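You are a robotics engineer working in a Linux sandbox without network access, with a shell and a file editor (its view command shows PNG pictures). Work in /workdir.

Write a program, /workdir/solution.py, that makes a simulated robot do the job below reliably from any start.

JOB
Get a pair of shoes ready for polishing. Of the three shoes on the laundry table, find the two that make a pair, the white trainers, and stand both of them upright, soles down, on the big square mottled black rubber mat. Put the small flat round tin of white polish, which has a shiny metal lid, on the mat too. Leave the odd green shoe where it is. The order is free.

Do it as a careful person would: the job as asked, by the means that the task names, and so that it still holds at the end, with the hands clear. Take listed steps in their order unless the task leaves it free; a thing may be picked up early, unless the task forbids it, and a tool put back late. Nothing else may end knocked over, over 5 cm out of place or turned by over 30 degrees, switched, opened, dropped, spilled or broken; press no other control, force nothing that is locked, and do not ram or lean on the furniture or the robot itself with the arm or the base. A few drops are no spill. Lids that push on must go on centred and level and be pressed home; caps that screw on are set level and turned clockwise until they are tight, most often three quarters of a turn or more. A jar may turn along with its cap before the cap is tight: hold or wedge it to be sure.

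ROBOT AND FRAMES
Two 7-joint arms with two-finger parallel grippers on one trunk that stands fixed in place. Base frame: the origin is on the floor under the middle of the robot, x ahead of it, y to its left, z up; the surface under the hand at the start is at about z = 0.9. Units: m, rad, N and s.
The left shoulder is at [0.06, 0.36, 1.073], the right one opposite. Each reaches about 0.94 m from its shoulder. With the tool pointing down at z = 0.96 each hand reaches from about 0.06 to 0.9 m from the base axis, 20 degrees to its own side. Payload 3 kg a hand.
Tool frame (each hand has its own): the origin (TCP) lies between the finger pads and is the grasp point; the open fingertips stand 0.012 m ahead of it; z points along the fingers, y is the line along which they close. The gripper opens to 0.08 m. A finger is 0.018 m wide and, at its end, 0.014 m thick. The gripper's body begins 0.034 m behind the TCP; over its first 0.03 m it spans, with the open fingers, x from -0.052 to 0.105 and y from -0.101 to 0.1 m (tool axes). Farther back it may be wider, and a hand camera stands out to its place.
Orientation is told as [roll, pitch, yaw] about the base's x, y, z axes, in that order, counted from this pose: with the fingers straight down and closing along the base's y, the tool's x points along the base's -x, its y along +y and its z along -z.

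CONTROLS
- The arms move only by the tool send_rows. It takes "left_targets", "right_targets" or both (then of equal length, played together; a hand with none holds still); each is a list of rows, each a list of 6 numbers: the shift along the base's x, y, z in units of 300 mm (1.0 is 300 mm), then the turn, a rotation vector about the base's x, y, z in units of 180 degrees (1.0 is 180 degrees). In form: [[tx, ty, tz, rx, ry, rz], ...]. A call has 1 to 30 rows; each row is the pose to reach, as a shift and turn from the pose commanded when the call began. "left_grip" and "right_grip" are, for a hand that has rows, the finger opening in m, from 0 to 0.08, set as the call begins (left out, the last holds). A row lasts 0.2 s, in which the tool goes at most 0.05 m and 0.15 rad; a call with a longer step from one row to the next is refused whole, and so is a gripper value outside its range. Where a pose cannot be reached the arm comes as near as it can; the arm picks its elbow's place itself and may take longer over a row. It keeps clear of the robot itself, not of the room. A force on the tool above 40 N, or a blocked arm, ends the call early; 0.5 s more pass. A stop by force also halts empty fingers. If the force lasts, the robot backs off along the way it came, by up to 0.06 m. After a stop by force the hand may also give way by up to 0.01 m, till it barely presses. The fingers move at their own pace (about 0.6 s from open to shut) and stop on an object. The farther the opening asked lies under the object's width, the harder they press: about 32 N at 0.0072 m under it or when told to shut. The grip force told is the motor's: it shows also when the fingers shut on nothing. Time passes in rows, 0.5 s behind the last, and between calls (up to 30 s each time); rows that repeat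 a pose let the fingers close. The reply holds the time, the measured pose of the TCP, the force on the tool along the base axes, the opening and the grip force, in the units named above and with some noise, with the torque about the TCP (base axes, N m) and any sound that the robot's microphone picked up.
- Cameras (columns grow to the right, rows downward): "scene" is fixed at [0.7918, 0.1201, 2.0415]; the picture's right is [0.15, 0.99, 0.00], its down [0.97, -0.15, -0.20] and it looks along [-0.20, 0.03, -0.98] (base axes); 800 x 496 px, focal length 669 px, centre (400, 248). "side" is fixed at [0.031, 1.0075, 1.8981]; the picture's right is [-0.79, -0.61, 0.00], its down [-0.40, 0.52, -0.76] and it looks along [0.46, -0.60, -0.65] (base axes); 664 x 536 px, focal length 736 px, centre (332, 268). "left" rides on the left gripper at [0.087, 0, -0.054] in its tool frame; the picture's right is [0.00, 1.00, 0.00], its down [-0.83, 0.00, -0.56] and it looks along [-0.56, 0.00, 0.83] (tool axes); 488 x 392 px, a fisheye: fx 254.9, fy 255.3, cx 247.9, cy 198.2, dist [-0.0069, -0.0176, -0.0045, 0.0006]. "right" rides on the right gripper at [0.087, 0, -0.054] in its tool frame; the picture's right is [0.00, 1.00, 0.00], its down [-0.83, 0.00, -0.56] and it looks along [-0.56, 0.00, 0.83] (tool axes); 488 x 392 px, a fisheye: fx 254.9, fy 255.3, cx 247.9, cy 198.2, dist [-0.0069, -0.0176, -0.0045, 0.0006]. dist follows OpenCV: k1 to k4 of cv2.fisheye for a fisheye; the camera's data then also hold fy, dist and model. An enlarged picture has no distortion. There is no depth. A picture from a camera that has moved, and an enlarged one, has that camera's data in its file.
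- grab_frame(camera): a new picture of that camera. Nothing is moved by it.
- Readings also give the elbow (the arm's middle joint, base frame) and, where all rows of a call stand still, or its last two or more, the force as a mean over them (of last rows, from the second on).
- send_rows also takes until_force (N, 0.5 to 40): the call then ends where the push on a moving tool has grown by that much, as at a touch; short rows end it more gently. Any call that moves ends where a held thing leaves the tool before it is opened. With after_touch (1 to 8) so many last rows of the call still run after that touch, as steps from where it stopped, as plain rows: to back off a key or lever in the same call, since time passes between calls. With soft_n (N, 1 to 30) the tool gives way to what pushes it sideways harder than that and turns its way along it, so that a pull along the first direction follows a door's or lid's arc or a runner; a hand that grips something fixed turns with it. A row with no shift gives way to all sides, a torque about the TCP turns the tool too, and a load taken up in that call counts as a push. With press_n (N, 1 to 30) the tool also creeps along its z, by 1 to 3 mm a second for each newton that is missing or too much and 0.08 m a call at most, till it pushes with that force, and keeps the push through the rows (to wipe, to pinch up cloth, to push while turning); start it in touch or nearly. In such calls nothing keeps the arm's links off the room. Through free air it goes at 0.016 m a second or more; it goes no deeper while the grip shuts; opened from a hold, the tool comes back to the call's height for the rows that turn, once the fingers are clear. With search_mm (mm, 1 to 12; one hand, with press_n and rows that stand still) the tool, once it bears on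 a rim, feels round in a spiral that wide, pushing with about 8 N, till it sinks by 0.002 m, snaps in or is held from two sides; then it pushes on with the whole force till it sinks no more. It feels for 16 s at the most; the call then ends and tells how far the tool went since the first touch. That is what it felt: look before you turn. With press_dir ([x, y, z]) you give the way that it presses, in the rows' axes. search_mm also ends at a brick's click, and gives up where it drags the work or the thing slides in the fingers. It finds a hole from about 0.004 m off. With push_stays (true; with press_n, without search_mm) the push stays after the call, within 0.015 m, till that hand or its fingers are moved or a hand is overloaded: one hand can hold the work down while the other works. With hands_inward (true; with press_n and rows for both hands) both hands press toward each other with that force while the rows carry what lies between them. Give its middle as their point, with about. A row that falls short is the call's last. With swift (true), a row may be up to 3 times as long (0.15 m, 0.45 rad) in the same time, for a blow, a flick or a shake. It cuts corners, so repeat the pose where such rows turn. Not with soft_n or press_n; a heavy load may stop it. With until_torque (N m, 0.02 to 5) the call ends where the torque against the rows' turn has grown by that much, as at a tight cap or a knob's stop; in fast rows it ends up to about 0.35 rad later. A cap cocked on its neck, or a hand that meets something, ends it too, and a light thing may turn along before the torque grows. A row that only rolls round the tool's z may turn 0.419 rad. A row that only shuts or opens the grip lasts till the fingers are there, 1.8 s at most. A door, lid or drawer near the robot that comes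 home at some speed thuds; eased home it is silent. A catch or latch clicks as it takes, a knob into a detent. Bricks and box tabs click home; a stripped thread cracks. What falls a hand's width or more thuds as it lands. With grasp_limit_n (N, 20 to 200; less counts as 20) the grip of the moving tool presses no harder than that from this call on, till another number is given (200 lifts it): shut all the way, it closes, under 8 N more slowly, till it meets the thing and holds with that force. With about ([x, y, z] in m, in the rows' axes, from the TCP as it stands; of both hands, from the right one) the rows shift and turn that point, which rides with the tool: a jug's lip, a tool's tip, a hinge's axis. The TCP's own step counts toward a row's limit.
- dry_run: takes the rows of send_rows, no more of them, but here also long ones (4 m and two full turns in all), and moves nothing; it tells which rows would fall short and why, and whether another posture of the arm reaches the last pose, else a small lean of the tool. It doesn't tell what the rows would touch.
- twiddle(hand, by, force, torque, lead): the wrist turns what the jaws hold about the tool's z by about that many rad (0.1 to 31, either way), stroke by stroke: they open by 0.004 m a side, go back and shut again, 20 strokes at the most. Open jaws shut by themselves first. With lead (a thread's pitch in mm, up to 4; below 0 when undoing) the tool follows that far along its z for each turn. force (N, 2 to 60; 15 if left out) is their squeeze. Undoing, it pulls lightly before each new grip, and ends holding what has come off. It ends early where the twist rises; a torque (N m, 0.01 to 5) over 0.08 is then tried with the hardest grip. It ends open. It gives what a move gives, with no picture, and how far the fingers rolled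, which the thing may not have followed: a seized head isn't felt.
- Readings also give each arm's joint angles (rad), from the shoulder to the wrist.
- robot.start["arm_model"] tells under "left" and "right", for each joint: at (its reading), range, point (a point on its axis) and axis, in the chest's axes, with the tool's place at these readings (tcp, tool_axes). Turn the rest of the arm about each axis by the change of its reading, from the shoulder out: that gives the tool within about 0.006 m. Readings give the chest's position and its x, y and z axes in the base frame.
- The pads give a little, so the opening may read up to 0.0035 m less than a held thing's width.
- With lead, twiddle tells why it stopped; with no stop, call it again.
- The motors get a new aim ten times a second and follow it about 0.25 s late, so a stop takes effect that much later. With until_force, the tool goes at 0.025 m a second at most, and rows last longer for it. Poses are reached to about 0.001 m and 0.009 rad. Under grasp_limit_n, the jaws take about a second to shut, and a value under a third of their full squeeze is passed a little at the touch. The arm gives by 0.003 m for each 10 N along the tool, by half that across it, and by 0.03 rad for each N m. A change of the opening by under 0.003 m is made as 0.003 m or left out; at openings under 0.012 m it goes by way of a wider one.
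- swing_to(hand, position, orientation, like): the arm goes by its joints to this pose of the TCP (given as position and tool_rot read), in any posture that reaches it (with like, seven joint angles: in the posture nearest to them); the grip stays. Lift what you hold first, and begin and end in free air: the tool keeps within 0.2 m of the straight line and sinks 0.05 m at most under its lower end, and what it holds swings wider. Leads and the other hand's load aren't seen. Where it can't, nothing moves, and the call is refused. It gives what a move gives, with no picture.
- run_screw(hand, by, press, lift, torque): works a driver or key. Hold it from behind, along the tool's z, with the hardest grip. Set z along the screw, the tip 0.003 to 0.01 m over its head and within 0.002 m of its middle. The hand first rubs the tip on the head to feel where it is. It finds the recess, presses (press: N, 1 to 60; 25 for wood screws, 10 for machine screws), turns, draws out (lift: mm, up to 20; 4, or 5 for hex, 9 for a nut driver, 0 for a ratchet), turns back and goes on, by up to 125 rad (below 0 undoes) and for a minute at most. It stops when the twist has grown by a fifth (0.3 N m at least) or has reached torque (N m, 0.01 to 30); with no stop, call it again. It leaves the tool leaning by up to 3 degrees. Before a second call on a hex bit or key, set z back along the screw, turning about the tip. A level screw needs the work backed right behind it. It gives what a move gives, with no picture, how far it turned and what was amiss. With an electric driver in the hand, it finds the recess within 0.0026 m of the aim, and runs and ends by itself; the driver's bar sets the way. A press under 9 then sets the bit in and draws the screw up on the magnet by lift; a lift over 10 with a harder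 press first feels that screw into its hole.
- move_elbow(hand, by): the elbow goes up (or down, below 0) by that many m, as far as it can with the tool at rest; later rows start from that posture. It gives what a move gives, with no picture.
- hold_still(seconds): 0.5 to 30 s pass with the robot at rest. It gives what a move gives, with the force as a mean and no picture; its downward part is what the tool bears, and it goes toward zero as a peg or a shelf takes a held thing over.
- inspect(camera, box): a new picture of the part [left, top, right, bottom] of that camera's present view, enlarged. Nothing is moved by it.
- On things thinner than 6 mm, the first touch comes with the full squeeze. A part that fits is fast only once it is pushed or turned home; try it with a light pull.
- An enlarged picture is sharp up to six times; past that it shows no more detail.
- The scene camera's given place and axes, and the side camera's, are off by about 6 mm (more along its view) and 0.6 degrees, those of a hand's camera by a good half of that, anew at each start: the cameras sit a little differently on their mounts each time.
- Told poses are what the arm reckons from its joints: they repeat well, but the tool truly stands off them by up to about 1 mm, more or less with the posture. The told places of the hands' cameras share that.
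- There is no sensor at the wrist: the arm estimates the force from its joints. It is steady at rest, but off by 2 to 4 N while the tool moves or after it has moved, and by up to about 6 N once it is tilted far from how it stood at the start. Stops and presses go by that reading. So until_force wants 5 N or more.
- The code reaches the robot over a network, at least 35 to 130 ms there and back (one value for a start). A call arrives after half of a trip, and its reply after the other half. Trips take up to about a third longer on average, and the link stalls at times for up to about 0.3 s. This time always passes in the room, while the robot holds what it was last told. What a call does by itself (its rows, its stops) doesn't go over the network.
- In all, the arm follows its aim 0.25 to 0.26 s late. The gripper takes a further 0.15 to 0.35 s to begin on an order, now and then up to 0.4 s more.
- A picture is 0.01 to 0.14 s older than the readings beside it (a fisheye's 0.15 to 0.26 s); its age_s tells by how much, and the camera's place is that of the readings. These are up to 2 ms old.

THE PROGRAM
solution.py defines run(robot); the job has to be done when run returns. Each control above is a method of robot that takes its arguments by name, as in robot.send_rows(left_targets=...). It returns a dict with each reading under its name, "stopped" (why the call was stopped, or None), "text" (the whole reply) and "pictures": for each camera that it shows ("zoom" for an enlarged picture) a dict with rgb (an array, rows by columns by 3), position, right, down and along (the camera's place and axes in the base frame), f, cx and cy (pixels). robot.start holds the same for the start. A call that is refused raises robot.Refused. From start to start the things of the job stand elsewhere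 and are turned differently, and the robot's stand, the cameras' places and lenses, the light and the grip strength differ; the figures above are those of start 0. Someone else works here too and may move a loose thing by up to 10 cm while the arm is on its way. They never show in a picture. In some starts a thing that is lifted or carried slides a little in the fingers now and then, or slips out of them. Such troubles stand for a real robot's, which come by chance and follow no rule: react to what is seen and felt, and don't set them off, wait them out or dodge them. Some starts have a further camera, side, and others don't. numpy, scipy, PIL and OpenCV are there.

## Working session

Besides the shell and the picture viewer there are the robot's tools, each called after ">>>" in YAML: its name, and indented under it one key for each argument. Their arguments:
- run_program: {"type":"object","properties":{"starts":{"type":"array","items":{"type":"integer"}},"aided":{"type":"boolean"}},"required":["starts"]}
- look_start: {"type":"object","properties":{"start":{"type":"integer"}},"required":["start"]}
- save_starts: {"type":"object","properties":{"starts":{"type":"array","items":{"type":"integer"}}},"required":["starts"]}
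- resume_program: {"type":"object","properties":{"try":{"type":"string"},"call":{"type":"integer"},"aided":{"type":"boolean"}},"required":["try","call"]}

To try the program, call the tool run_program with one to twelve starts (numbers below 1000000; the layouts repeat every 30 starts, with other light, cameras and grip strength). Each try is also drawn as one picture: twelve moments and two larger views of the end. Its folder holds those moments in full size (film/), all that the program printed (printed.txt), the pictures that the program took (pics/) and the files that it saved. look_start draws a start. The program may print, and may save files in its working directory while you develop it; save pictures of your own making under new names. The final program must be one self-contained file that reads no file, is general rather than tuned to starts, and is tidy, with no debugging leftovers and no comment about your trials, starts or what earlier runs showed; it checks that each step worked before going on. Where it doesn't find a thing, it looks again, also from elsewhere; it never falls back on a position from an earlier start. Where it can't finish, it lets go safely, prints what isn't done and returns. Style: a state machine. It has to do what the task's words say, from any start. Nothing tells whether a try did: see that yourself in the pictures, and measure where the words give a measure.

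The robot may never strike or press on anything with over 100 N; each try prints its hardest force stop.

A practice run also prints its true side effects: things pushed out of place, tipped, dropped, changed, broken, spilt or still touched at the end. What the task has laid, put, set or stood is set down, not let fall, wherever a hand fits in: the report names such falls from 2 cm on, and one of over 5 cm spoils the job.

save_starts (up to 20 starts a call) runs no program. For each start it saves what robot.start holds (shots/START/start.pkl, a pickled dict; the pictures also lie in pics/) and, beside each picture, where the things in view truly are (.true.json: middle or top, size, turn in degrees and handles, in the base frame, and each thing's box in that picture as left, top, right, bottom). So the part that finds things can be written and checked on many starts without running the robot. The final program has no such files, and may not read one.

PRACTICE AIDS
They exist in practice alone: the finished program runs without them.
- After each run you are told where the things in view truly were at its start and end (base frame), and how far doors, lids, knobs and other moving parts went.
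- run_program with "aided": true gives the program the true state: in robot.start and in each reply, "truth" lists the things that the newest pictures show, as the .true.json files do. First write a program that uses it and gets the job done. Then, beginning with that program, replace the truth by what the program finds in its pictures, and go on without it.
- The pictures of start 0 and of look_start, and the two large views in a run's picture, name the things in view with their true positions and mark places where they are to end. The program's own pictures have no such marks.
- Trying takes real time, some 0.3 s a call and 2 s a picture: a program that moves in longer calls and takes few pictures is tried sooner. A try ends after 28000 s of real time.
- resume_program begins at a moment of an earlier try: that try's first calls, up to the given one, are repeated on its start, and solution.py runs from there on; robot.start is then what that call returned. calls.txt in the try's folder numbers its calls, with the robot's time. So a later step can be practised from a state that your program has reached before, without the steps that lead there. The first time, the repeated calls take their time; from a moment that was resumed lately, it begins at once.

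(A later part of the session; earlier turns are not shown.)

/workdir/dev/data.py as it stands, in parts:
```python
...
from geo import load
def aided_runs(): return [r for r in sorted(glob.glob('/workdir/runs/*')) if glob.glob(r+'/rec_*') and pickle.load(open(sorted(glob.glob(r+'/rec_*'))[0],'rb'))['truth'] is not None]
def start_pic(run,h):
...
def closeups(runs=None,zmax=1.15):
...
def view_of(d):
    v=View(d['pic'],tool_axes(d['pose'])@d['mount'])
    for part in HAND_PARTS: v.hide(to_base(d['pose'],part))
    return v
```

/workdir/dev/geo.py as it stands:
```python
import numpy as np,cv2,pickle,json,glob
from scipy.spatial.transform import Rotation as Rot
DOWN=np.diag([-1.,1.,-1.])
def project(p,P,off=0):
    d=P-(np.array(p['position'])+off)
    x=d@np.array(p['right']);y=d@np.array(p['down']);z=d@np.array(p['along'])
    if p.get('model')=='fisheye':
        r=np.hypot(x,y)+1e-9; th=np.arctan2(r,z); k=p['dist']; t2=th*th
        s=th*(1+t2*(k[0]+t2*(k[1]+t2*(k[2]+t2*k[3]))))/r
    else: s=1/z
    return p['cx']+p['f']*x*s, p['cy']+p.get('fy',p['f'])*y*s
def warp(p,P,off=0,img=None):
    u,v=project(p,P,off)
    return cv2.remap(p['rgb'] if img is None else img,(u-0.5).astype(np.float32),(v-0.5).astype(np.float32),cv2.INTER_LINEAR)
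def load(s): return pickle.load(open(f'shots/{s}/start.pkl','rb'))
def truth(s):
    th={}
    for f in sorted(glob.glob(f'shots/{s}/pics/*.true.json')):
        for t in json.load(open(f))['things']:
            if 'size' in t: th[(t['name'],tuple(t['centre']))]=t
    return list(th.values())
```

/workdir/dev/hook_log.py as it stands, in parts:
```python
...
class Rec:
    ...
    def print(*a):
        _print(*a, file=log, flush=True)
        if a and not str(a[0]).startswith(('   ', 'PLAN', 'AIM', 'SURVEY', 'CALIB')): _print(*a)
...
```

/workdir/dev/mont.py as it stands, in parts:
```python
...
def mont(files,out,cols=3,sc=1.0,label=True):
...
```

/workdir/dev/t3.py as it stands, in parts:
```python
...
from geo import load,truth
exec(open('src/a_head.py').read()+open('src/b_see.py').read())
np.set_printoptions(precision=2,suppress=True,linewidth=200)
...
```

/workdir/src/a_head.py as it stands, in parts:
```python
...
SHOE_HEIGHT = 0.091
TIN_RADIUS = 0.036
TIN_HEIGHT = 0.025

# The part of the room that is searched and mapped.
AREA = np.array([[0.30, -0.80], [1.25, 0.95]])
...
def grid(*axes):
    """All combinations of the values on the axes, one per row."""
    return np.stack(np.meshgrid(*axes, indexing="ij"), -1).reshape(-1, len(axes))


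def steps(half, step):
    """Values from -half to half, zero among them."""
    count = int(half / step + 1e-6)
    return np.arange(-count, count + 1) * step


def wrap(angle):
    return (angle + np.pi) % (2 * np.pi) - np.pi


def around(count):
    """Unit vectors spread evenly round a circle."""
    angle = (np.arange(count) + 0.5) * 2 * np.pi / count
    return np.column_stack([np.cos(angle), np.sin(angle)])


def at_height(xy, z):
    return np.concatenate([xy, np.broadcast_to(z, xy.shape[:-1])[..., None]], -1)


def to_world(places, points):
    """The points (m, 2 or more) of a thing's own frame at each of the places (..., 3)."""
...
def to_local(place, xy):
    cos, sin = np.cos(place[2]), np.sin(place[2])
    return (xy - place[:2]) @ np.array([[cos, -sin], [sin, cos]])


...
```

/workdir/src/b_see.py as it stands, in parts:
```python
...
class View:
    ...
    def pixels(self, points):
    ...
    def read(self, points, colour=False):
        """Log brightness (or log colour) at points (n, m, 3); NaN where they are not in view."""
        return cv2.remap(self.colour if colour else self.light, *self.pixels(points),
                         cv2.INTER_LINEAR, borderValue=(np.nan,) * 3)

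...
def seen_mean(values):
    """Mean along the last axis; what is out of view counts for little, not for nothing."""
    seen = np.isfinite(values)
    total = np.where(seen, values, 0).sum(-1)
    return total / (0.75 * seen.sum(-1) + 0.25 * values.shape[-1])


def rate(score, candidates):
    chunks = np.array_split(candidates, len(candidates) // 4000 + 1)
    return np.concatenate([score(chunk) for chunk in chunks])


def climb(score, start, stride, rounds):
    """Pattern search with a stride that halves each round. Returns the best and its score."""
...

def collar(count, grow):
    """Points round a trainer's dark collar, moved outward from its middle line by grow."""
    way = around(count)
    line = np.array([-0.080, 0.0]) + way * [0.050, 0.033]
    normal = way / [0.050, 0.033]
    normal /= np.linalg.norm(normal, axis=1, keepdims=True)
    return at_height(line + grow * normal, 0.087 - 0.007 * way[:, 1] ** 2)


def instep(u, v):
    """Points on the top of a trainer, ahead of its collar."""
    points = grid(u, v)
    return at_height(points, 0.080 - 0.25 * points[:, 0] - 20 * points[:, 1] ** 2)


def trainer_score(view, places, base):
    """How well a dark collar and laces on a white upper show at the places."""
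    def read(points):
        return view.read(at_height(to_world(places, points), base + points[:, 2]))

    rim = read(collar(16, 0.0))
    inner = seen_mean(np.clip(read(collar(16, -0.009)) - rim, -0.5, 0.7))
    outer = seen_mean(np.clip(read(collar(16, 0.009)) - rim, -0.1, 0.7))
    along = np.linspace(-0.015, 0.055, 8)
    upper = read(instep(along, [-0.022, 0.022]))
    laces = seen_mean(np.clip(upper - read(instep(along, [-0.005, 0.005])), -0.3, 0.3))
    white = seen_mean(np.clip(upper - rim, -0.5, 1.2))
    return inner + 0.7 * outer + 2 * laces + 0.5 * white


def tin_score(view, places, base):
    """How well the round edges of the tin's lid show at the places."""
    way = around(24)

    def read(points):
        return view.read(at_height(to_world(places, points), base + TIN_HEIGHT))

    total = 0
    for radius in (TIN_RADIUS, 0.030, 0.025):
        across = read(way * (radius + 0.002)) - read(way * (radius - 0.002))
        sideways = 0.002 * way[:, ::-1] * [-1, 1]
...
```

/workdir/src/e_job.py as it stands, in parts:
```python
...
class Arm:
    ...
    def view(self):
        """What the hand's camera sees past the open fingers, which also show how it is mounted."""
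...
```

View /workdir/dev/m.png

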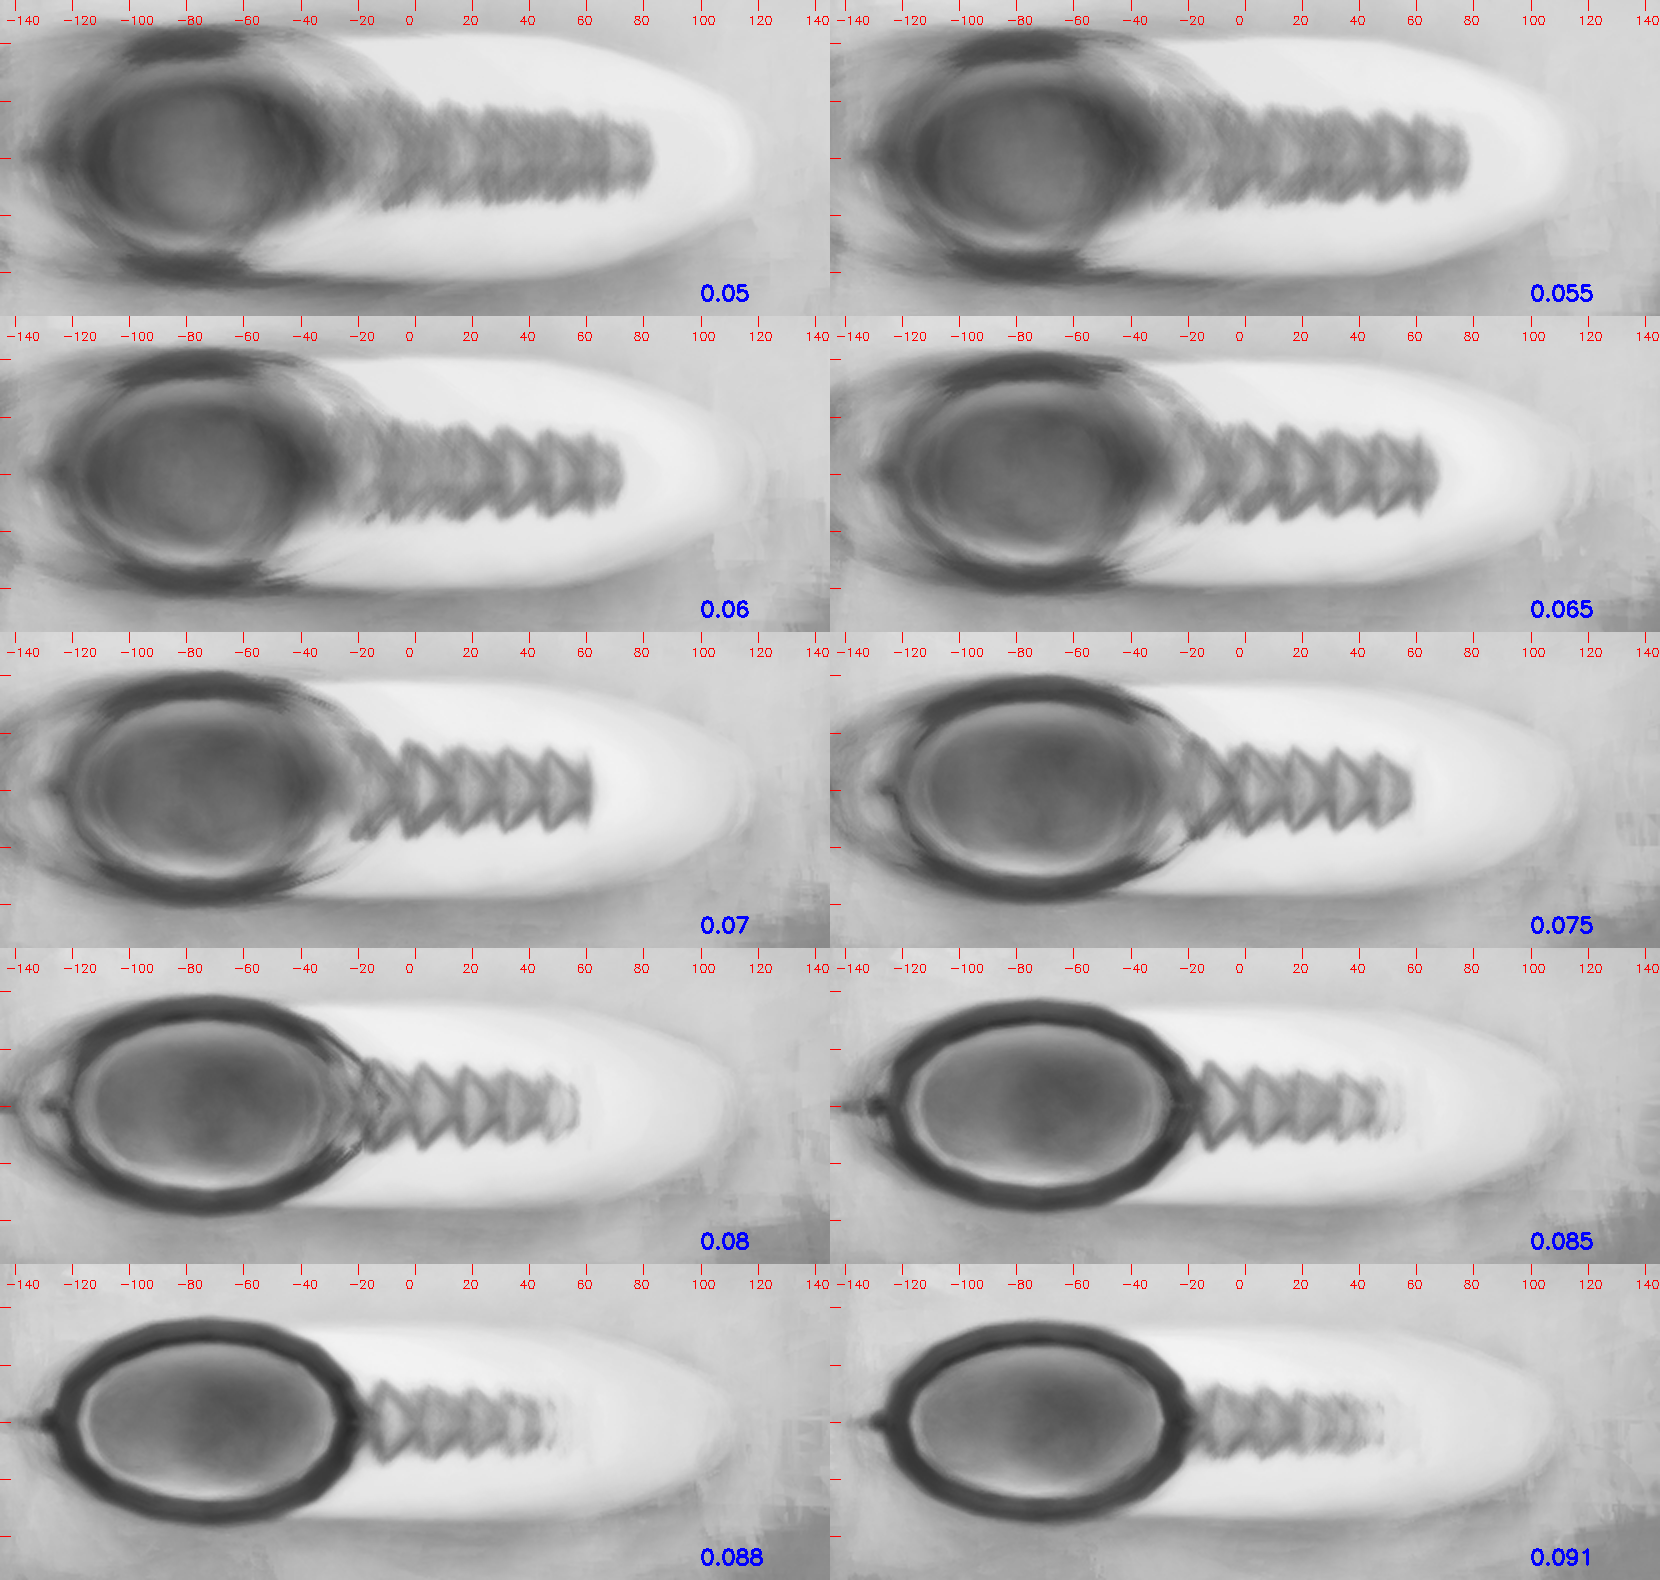

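```bash
cd /workdir && export OMP_NUM_THREADS=1 && cat > dev/t13.py <<'E'
from data import *
D=[d for d in closeups() if d['kind']=='tin' and d['tilt']<2]; print(len(D))
V=[view_of(d) for d in D]
u=np.arange(-0.055,0.055,0.0004); w=u
UV=grid(w,u)[:,::-1]
ims=[]
def patch(d,v,z):
    p=np.r_[d['place'][:2],np.arctan2(*(v.position[:2]-d['place'][:2])[::-1])]
    return v.read(at_height(to_world(p,UV),d['base']+z).reshape(len(w),len(u),3))
for z in (0.0,0.01,0.016,0.02,0.023,0.025):
    A=np.array([patch(d,v,z) for d,v in zip(D,V)])
    A-=np.nanpercentile(A.reshape(len(A),-1),85,axis=1)[:,None,None]
    m=np.nanmedian(A,0); im=cv2.cvtColor(np.clip(np.exp(np.nan_to_num(m))*230,0,255).astype(np.uint8),cv2.COLOR_GRAY2BGR)
    for x in np.arange(-0.05,0.051,0.01):
        c=int((x-u[0])/0.0004); cv2.line(im,(c,0),(c,10),(0,0,255),1); cv2.line(im,(0,c),(10,c),(0,0,255),1)
    cv2.putText(im,str(z),(190,265),0,0.7,(255,0,0),2); ims.append(im)
for d,v in list(zip(D,V))[::2][:24]:
    im=cv2.cvtColor(np.clip(np.exp(np.nan_to_num(patch(d,v,0.024)))-16,0,255).astype(np.uint8),cv2.COLOR_GRAY2BGR)
    cv2.circle(im,(137,137),int(0.036/0.0004),(0,0,255),1); cv2.putText(im,d['run'][4:]+' %.2f'%d['pose'][2],(5,265),0,0.5,(255,0,0),1); ims.append(im)
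mont(ims,'dev/m.png',6)
E
python3 -W ignore dev/t13.py
```

```text
56
```

View /workdir/dev/m.png

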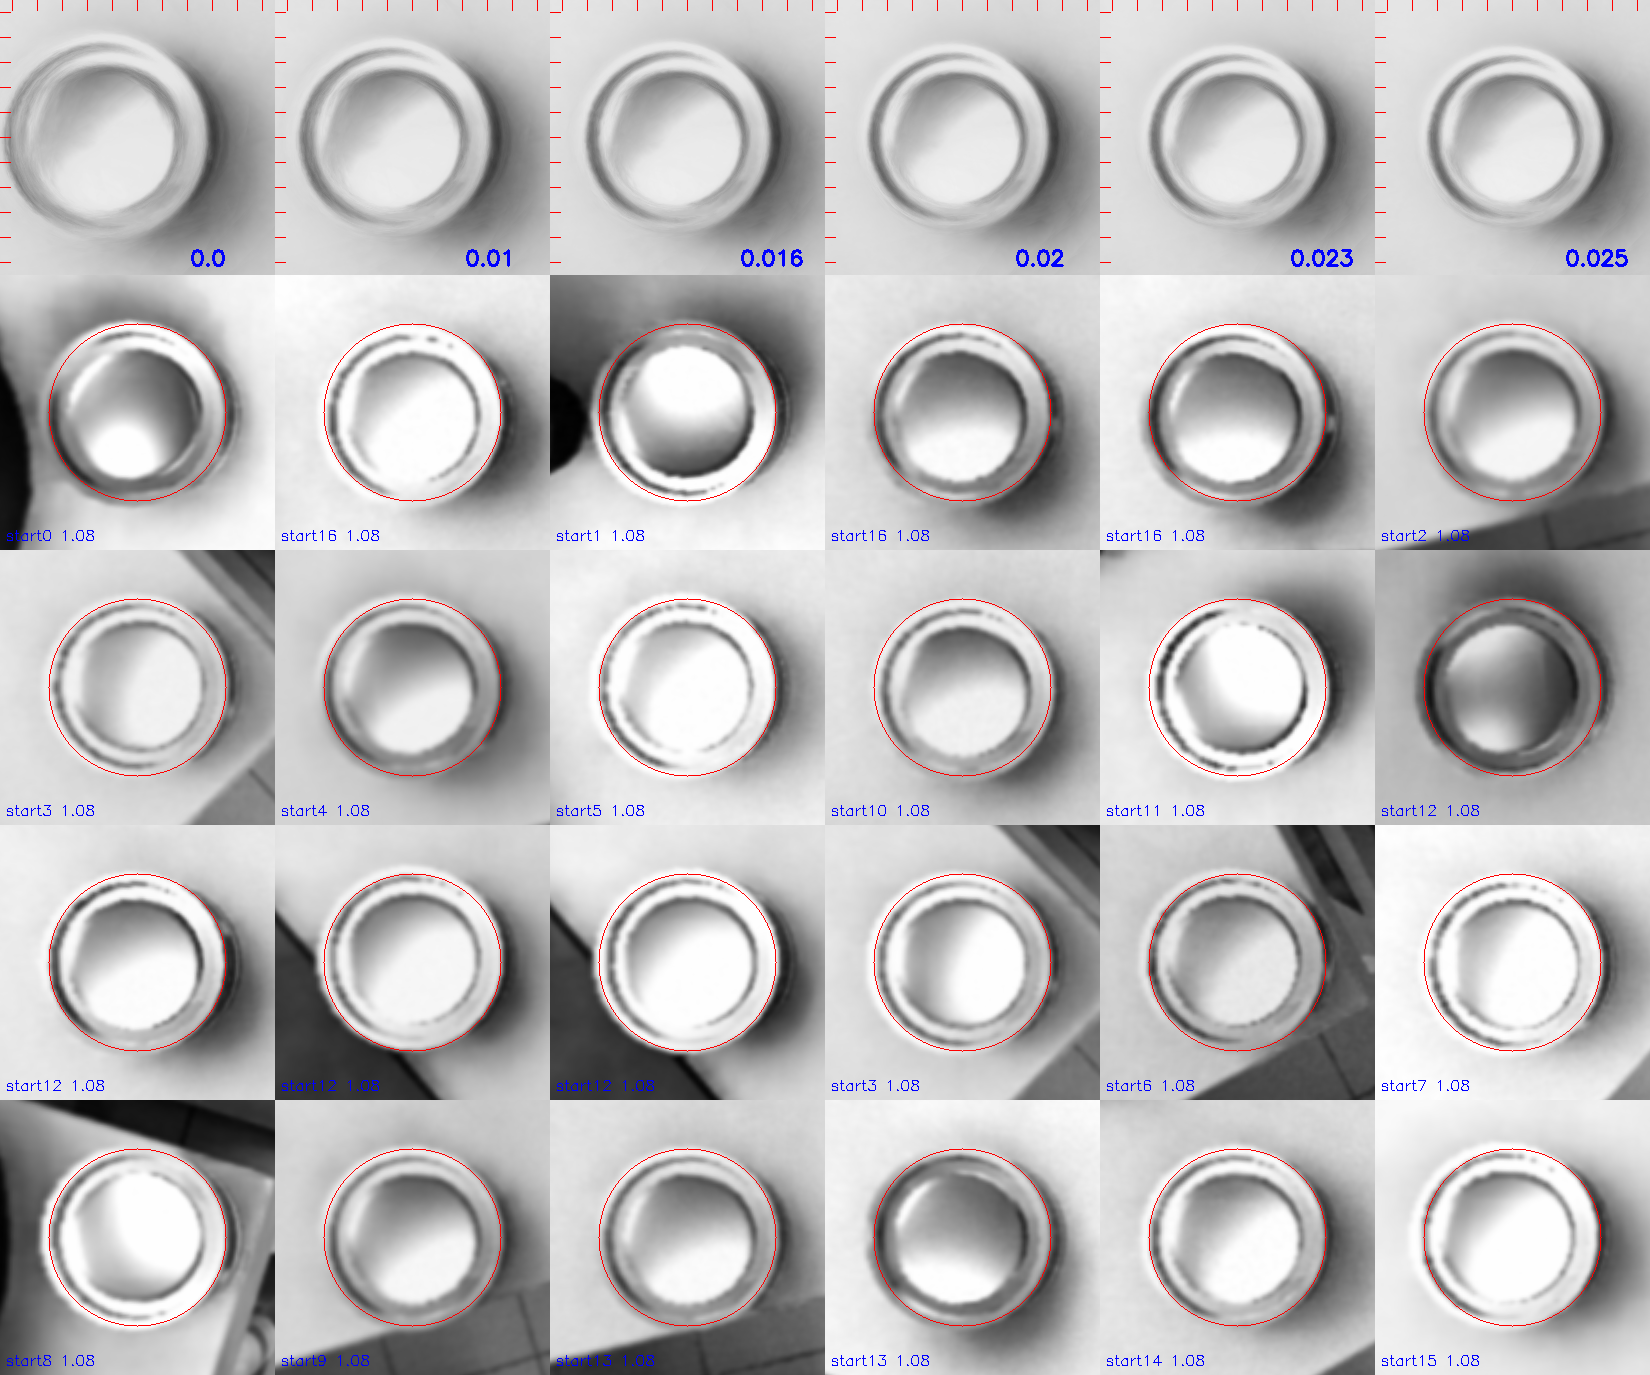

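```bash
cd /workdir && export OMP_NUM_THREADS=1 && python3 - <<'E'
s=open('src/b_see.py').read()
i=s.index('def collar(count, grow):')
s=s[:i]+'''def collar(count, grow):
    """Points round a trainer's dark collar, moved outward from its middle line by grow."""
    way, half = around(count), np.array([0.0495, 0.032])
    normal = way / half / np.linalg.norm(way / half, axis=1, keepdims=True)
    return at_height([-0.0725, 0.0] + way * half + grow * normal, 0.088)


def instep(u, v):
    """Points on the top of a trainer, ahead of its collar."""
    points = grid(u, v)
    return at_height(points, 0.082 - 0.19 * points[:, 0] - 12 * points[:, 1] ** 2)


def trainer_score(view, places, base, reach):
    """How well a dark collar and laces on a white upper show at the places.
    Each edge is read from reach away on both of its sides."""
    def read(points):
        return view.read(at_height(to_world(places, points), base + points[:, 2]))

    count = 16 if reach > 0.003 else 48
    dark, light = max(COLLAR_HALF_WIDTH - reach, 0), COLLAR_HALF_WIDTH + reach
    inner = seen_mean(np.clip(read(collar(count, -light)) - read(collar(count, -dark)), -0.5, 0.7))
    rim = read(collar(count, dark))
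    outer = seen_mean(np.clip(read(collar(count, light)) - rim, -0.1, 0.7))
    along = np.linspace(-0.01, 0.06, count // 2)
    upper = read(instep(along, (0.015 + reach) * np.array([-1, 1])))
    laces = read(instep(along, (0.012 - reach) * np.array([-1, 1])))
    laced = seen_mean(np.clip(upper - laces, -0.3, 0.3))
    return inner + 0.7 * outer + 2 * laced + 0.5 * seen_mean(np.clip(upper - rim, -0.5, 1.2))


def tin_score(view, places, base, reach):
    """How well the round edges of the tin's lid show at the places."""
    way = around(24 if reach > 0.0015 else 48)

    def change(ring, step):
        ahead, behind = (view.read(at_height(to_world(places, ring + sign * reach * step),
                                             base + TIN_HEIGHT)) for sign in (1, -1))
        return np.sqrt(np.minimum(abs(ahead - behind), 0.4))

    return sum(seen_mean(change(radius * way, way) - change(radius * way, way[:, ::-1] * [-1, 1]))
               for radius in LID_EDGES)
'''
open('src/b_see.py','w').write(s)
s=open('src/a_head.py').read()
s=s.replace('''TIN_RADIUS = 0.036
''','''COLLAR_HALF_WIDTH = 0.0042
TIN_RADIUS = 0.036
''').replace('''TIN_HEIGHT = 0.025
''','''TIN_HEIGHT = 0.025
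LID_EDGES = (0.0255, 0.031, 0.035)
''')
open('src/a_head.py','w').write(s)
E
cat > dev/t14.py <<'E'
from data import *
import time
D=closeups(); rng=np.random.default_rng(0)
for kind in ('trainer','tin'):
    R=[]
    for d in D:
        if d['kind']!=kind or d['tilt']>2: continue
        v=view_of(d); near=d['place']+rng.normal(size=3)*[.006,.006,.04]; t0=time.time()
        if kind=='trainer':
            P=near+grid(steps(0.12,0.005),steps(0.12,0.005),steps(0.45,0.09))
            f=lambda p:trainer_score(v,p,d['base'],0.005); S=rate(f,P)
            p,s0=climb(f,P[S.argmax()],[.002,.002,.04],2)
            p,s=climb(lambda p:trainer_score(v,p,d['base'],0.0015),p,[.0015,.0015,.03],4)
        else:
            P=near+grid(steps(0.12,0.002),steps(0.12,0.002),[0.])
            f=lambda p:tin_score(v,p,d['base'],0.002); S=rate(f,P)
            p,s0=P[S.argmax()],S.max()
            p,s=climb(lambda p:tin_score(v,p,d['base'],0.001),p,[.001,.001,0],3)
        other=S[np.linalg.norm((P-d['place'])[:,:2],axis=1)>0.04].max()
        if kind=='trainer':
            e=to_local(d['place'],to_world(p,np.array([[-0.018,0]]))[0])-[-0.018,0]; e=np.r_[e*1e3,np.degrees(wrap(p[2]-d['place'][2]))]
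        else: e=np.r_[to_local(np.r_[d['place'][:2],d['pose'][5]],p[:2])*1e3,0]
        R.append([*e,s0,s,other,time.time()-t0,d['pose'][2]])
        if abs(e[1])>2 or abs(e[0])>3.5 or abs(e[2])>3 or other>s0-0.2: print(d['run'],d['n'],np.array(R[-1]),d['pose'])
    R=np.array(R)
    for name,m in (('high',R[:,-1]>1.07),('low',R[:,-1]<=1.07)):
        print(kind,name,m.sum(),'\n mean',R[m].mean(0),'\n std ',R[m].std(0),'\n min ',R[m].min(0),'\n max ',R[m].max(0))
E
python3 -W ignore dev/t14.py
```

```text
008_start4 18 [-6.966 -0.877  3.185  1.483  1.077  1.023  0.148  1.019] [0.681 0.062 1.019 0.004 0.    0.091]
008_start4 29 [-25.776  -3.268   4.245   1.358   1.084   0.931   0.15    1.033] [ 0.738  0.135  1.033  0.002 -0.48   0.105]
009_start12 71 [-5.085  0.85   0.282  2.047  1.572  0.938  0.136  1.08 ] [0.748 0.243 1.08  0.003 0.002 0.368]
009_start12 91 [-0.664 -3.075 -0.017  2.186  2.244  0.982  0.136  1.08 ] [0.648 0.059 1.08  0.002 0.    3.14 ]
009_start12 93 [-0.568 -2.089 -0.692  2.169  1.977  0.94   0.142  1.018] [0.683 0.059 1.018 0.002 0.    3.142]
009_start8 18 [-2.956 15.81  -4.12   2.055  1.683  1.188  0.134  1.018] [ 0.618  0.131  1.018 -0.005 -0.003  1.784]
009_start9 72 [3.946 0.692 0.62  2.111 1.614 1.107 0.136 1.081] [0.616 0.14  1.081 0.002 0.003 1.117]
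009_start9 74 [10.34   0.347 -0.439  2.207  1.551  1.061  0.135  1.017] [0.601 0.108 1.017 0.002 0.003 1.115]
010_start15 16 [-4.905  1.291  0.049  1.99   1.604  0.927  0.146  1.082] [ 0.555  0.189  1.082 -0.112 -0.003  1.578]
010_start19 35 [-3.101  2.9   -0.089  1.496  1.207  1.001  0.148  1.081] [ 0.816  0.187  1.081 -0.11  -0.246  0.092]
trainer high 67 
 mean [-0.054  0.067 -0.125  2.133  1.922  1.035  0.142  1.08 ] 
 std  [1.709 1.    0.45  0.191 0.285 0.128 0.005 0.001] 
 min  [-5.085 -3.075 -1.351  1.496  1.207  0.756  0.132  1.078] 
 max  [3.946 2.9   1.19  2.363 2.264 1.312 0.154 1.082]
trainer low 64 
 mean [-0.685  0.057 -0.106  2.123  1.852  1.076  0.143  1.023] 
 std  [3.698 2.169 0.947 0.223 0.29  0.131 0.007 0.005] 
 min  [-25.776  -3.268  -4.12    1.358   1.077   0.833   0.133   1.016] 
 max  [10.34  15.81   4.245  2.358  2.268  1.363  0.157  1.034]
007_start16 17 [ 2.714 -3.119  0.     0.788  0.619  0.213  0.184  1.081] [ 0.633  0.39   1.081  0.003 -0.002 -1.045]
007_start16 19 [ 0.19  -3.731  0.     0.799  0.64   0.229  0.254  1.02 ] [ 0.634  0.389  1.02   0.003 -0.002 -1.045]
008_start16 74 [ 4.676 -0.913  0.     0.745  0.664  0.133  0.185  1.081] [ 0.633  0.389  1.081  0.002  0.004 -1.567]
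008_start16 92 [ 0.939 -3.19   0.     0.978  0.884  0.303  0.247  1.022] [ 0.552  0.424  1.022  0.002 -0.201 -1.569]
008_start3 86 [-1.475  2.001  0.     0.832  0.808  0.275  0.176  1.08 ] [ 0.543  0.601  1.08   0.004  0.003 -0.787]
009_start12 111 [4.512 0.618 0.    0.921 0.787 0.174 0.187 1.08 ] [ 0.603  0.404  1.08  -0.003 -0.002  1.047]
009_start12 113 [2.313 2.253 0.    0.913 0.805 0.277 0.261 1.02 ] [ 0.602  0.404  1.02  -0.002  0.007  1.047]
tin high 28 
 mean [-0.03  -0.03   0.     0.831  0.797  0.258  0.183  1.08 ] 
 std  [1.978 1.129 0.    0.063 0.081 0.087 0.005 0.   ] 
 min  [-2.332 -3.119  0.     0.686  0.619  0.095  0.175  1.079] 
 max  [4.676 2.001 0.    0.962 0.95  0.412 0.195 1.081]
tin low 28 
 mean [-1.057 -0.457  0.     0.861  0.832  0.324  0.25   1.02 ] 
 std  [1.426 1.207 0.    0.066 0.064 0.13  0.006 0.001] 
 min  [-3.309 -3.731  0.     0.776  0.64   0.115  0.235  1.019] 
 max  [2.313 2.253 0.    1.006 0.949 0.527 0.263 1.022]
```

```bash
cd /workdir && export OMP_NUM_THREADS=1 && cat > dev/t15.py <<'E'
from data import *
want=[a.split(':') for a in sys.argv[1:]]
D=closeups(['/workdir/runs/'+r for r in sorted({w[0] for w in want})]); ims=[]
for d in D:
    if [d['run'],str(d['n'])] not in want: continue
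    v=view_of(d); im=d['pic']['rgb'][:,:,::-1].copy(); im[np.isnan(v.light)]//=2
    c=np.vstack([collar(32,0),instep(np.linspace(-.01,.06,8),[-.015,.015])]) if d['kind']=='trainer' else at_height(around(24)*0.031,0.025)
    u,w=v.pixels(at_height(to_world(d['place'],c),d['base']+c[:,2]))
    for a,b in zip(u,w): cv2.circle(im,(int(round(a)),int(round(b))),1,(0,0,255),-1)
    cv2.putText(im,f"{d['run']}:{d['n']} age {d['pic'].get('age_s')} tilt {d['tilt']}",(5,380),0,0.6,(0,255,255),2); ims.append(im)
mont(ims,'dev/m.png',4)
E
python3 -W ignore dev/t15.py 008_start4:18 008_start4:29 009_start12:71 009_start12:91 009_start8:18 009_start9:74 010_start15:16 010_start19:35 007_start16:19 008_start16:74 009_start12:111 008_start16:92; grep -n -B3 -A6 '#29 pic\|#18 pic' runs/008_start4/log.txt | cut -c1-220
```

```text
6-SURVEY mat [ 0.69  -0.243  0.   ] tin[ 0.562  0.518 -0.89 ] trainer[ 0.628  0.056 -3.054] trainer[0.764 0.306 2.339] odd[ 0.935  0.551 -2.723]
7-PLAN trainer right turn 3 p 0.00 r 0.00 drag False h 0.04 relay False cost 0.9 [ 0.628  0.056 -3.054] [ 0.659 -0.156 -3.098] [ 0.659 -0.156 -3.098] [ 0.69  -0.368 -3.142]
8-   #16 pic right
9:   #18 pic right trainer[0.685 0.129 0.945]-174.0/0
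10-trainer: it is no longer there
11-AIM [ 0.628  0.056 -3.054] LET_GO
12-   #24 pic scene
13-SURVEY mat [ 0.69  -0.243  0.   ] tin[ 0.562  0.518 -0.89 ] trainer[ 0.685  0.129 -3.037] trainer[0.764 0.306 2.339] odd[ 0.935  0.551 -2.723]
14-PLAN trainer right turn 3 p -0.48 r 0.00 drag False h 0.04 relay False cost 2.5 [ 0.685  0.129 -3.037] [ 0.688 -0.119 -3.089] [ 0.688 -0.119 -3.089] [ 0.69  -0.368 -3.142]
15-   #27 pic right
16:   #29 pic right
17-AIM [ 0.685  0.129 -3.037] GRIP
18-   #31 t=48.2 right [0.7381, 0.1346, 0.9842] [-0.006, -0.487, 0.099] w 0.0799 F [0.4, -0.4, 2.5] T [0.1, 0.1, 0.15] 
19-   #32 t=51.4 right [0.7028, 0.1305, 0.975] [0.0, -0.475, 0.112] w 0.0799 F [0.7, -1.6, 1.6] T [0.26, 0.21, 0.03] 
20-   #33 t=53.3 right [0.7028, 0.1304, 0.9755] [-0.002, -0.475, 0.112] w 0.0658 F [1.4, -2.1, 3.9] T [0.29, 0.26, 0.23] 
21-   #34 t=54.4 right [0.7022, 0.1311, 1.0137] [-0.002, -0.476, 0.103] w 0.0658 F [0.8, -1.6, -4.3] T [0.27, 0.19, 0.0] 
22-   #35 t=57.0 right [0.7059, -0.118, 1.0143] [0.004, -0.485, 0.051] w 0.0658 F [1.0, 0.6, -4.8] T [0.15, 0.11, 0.08] 
```

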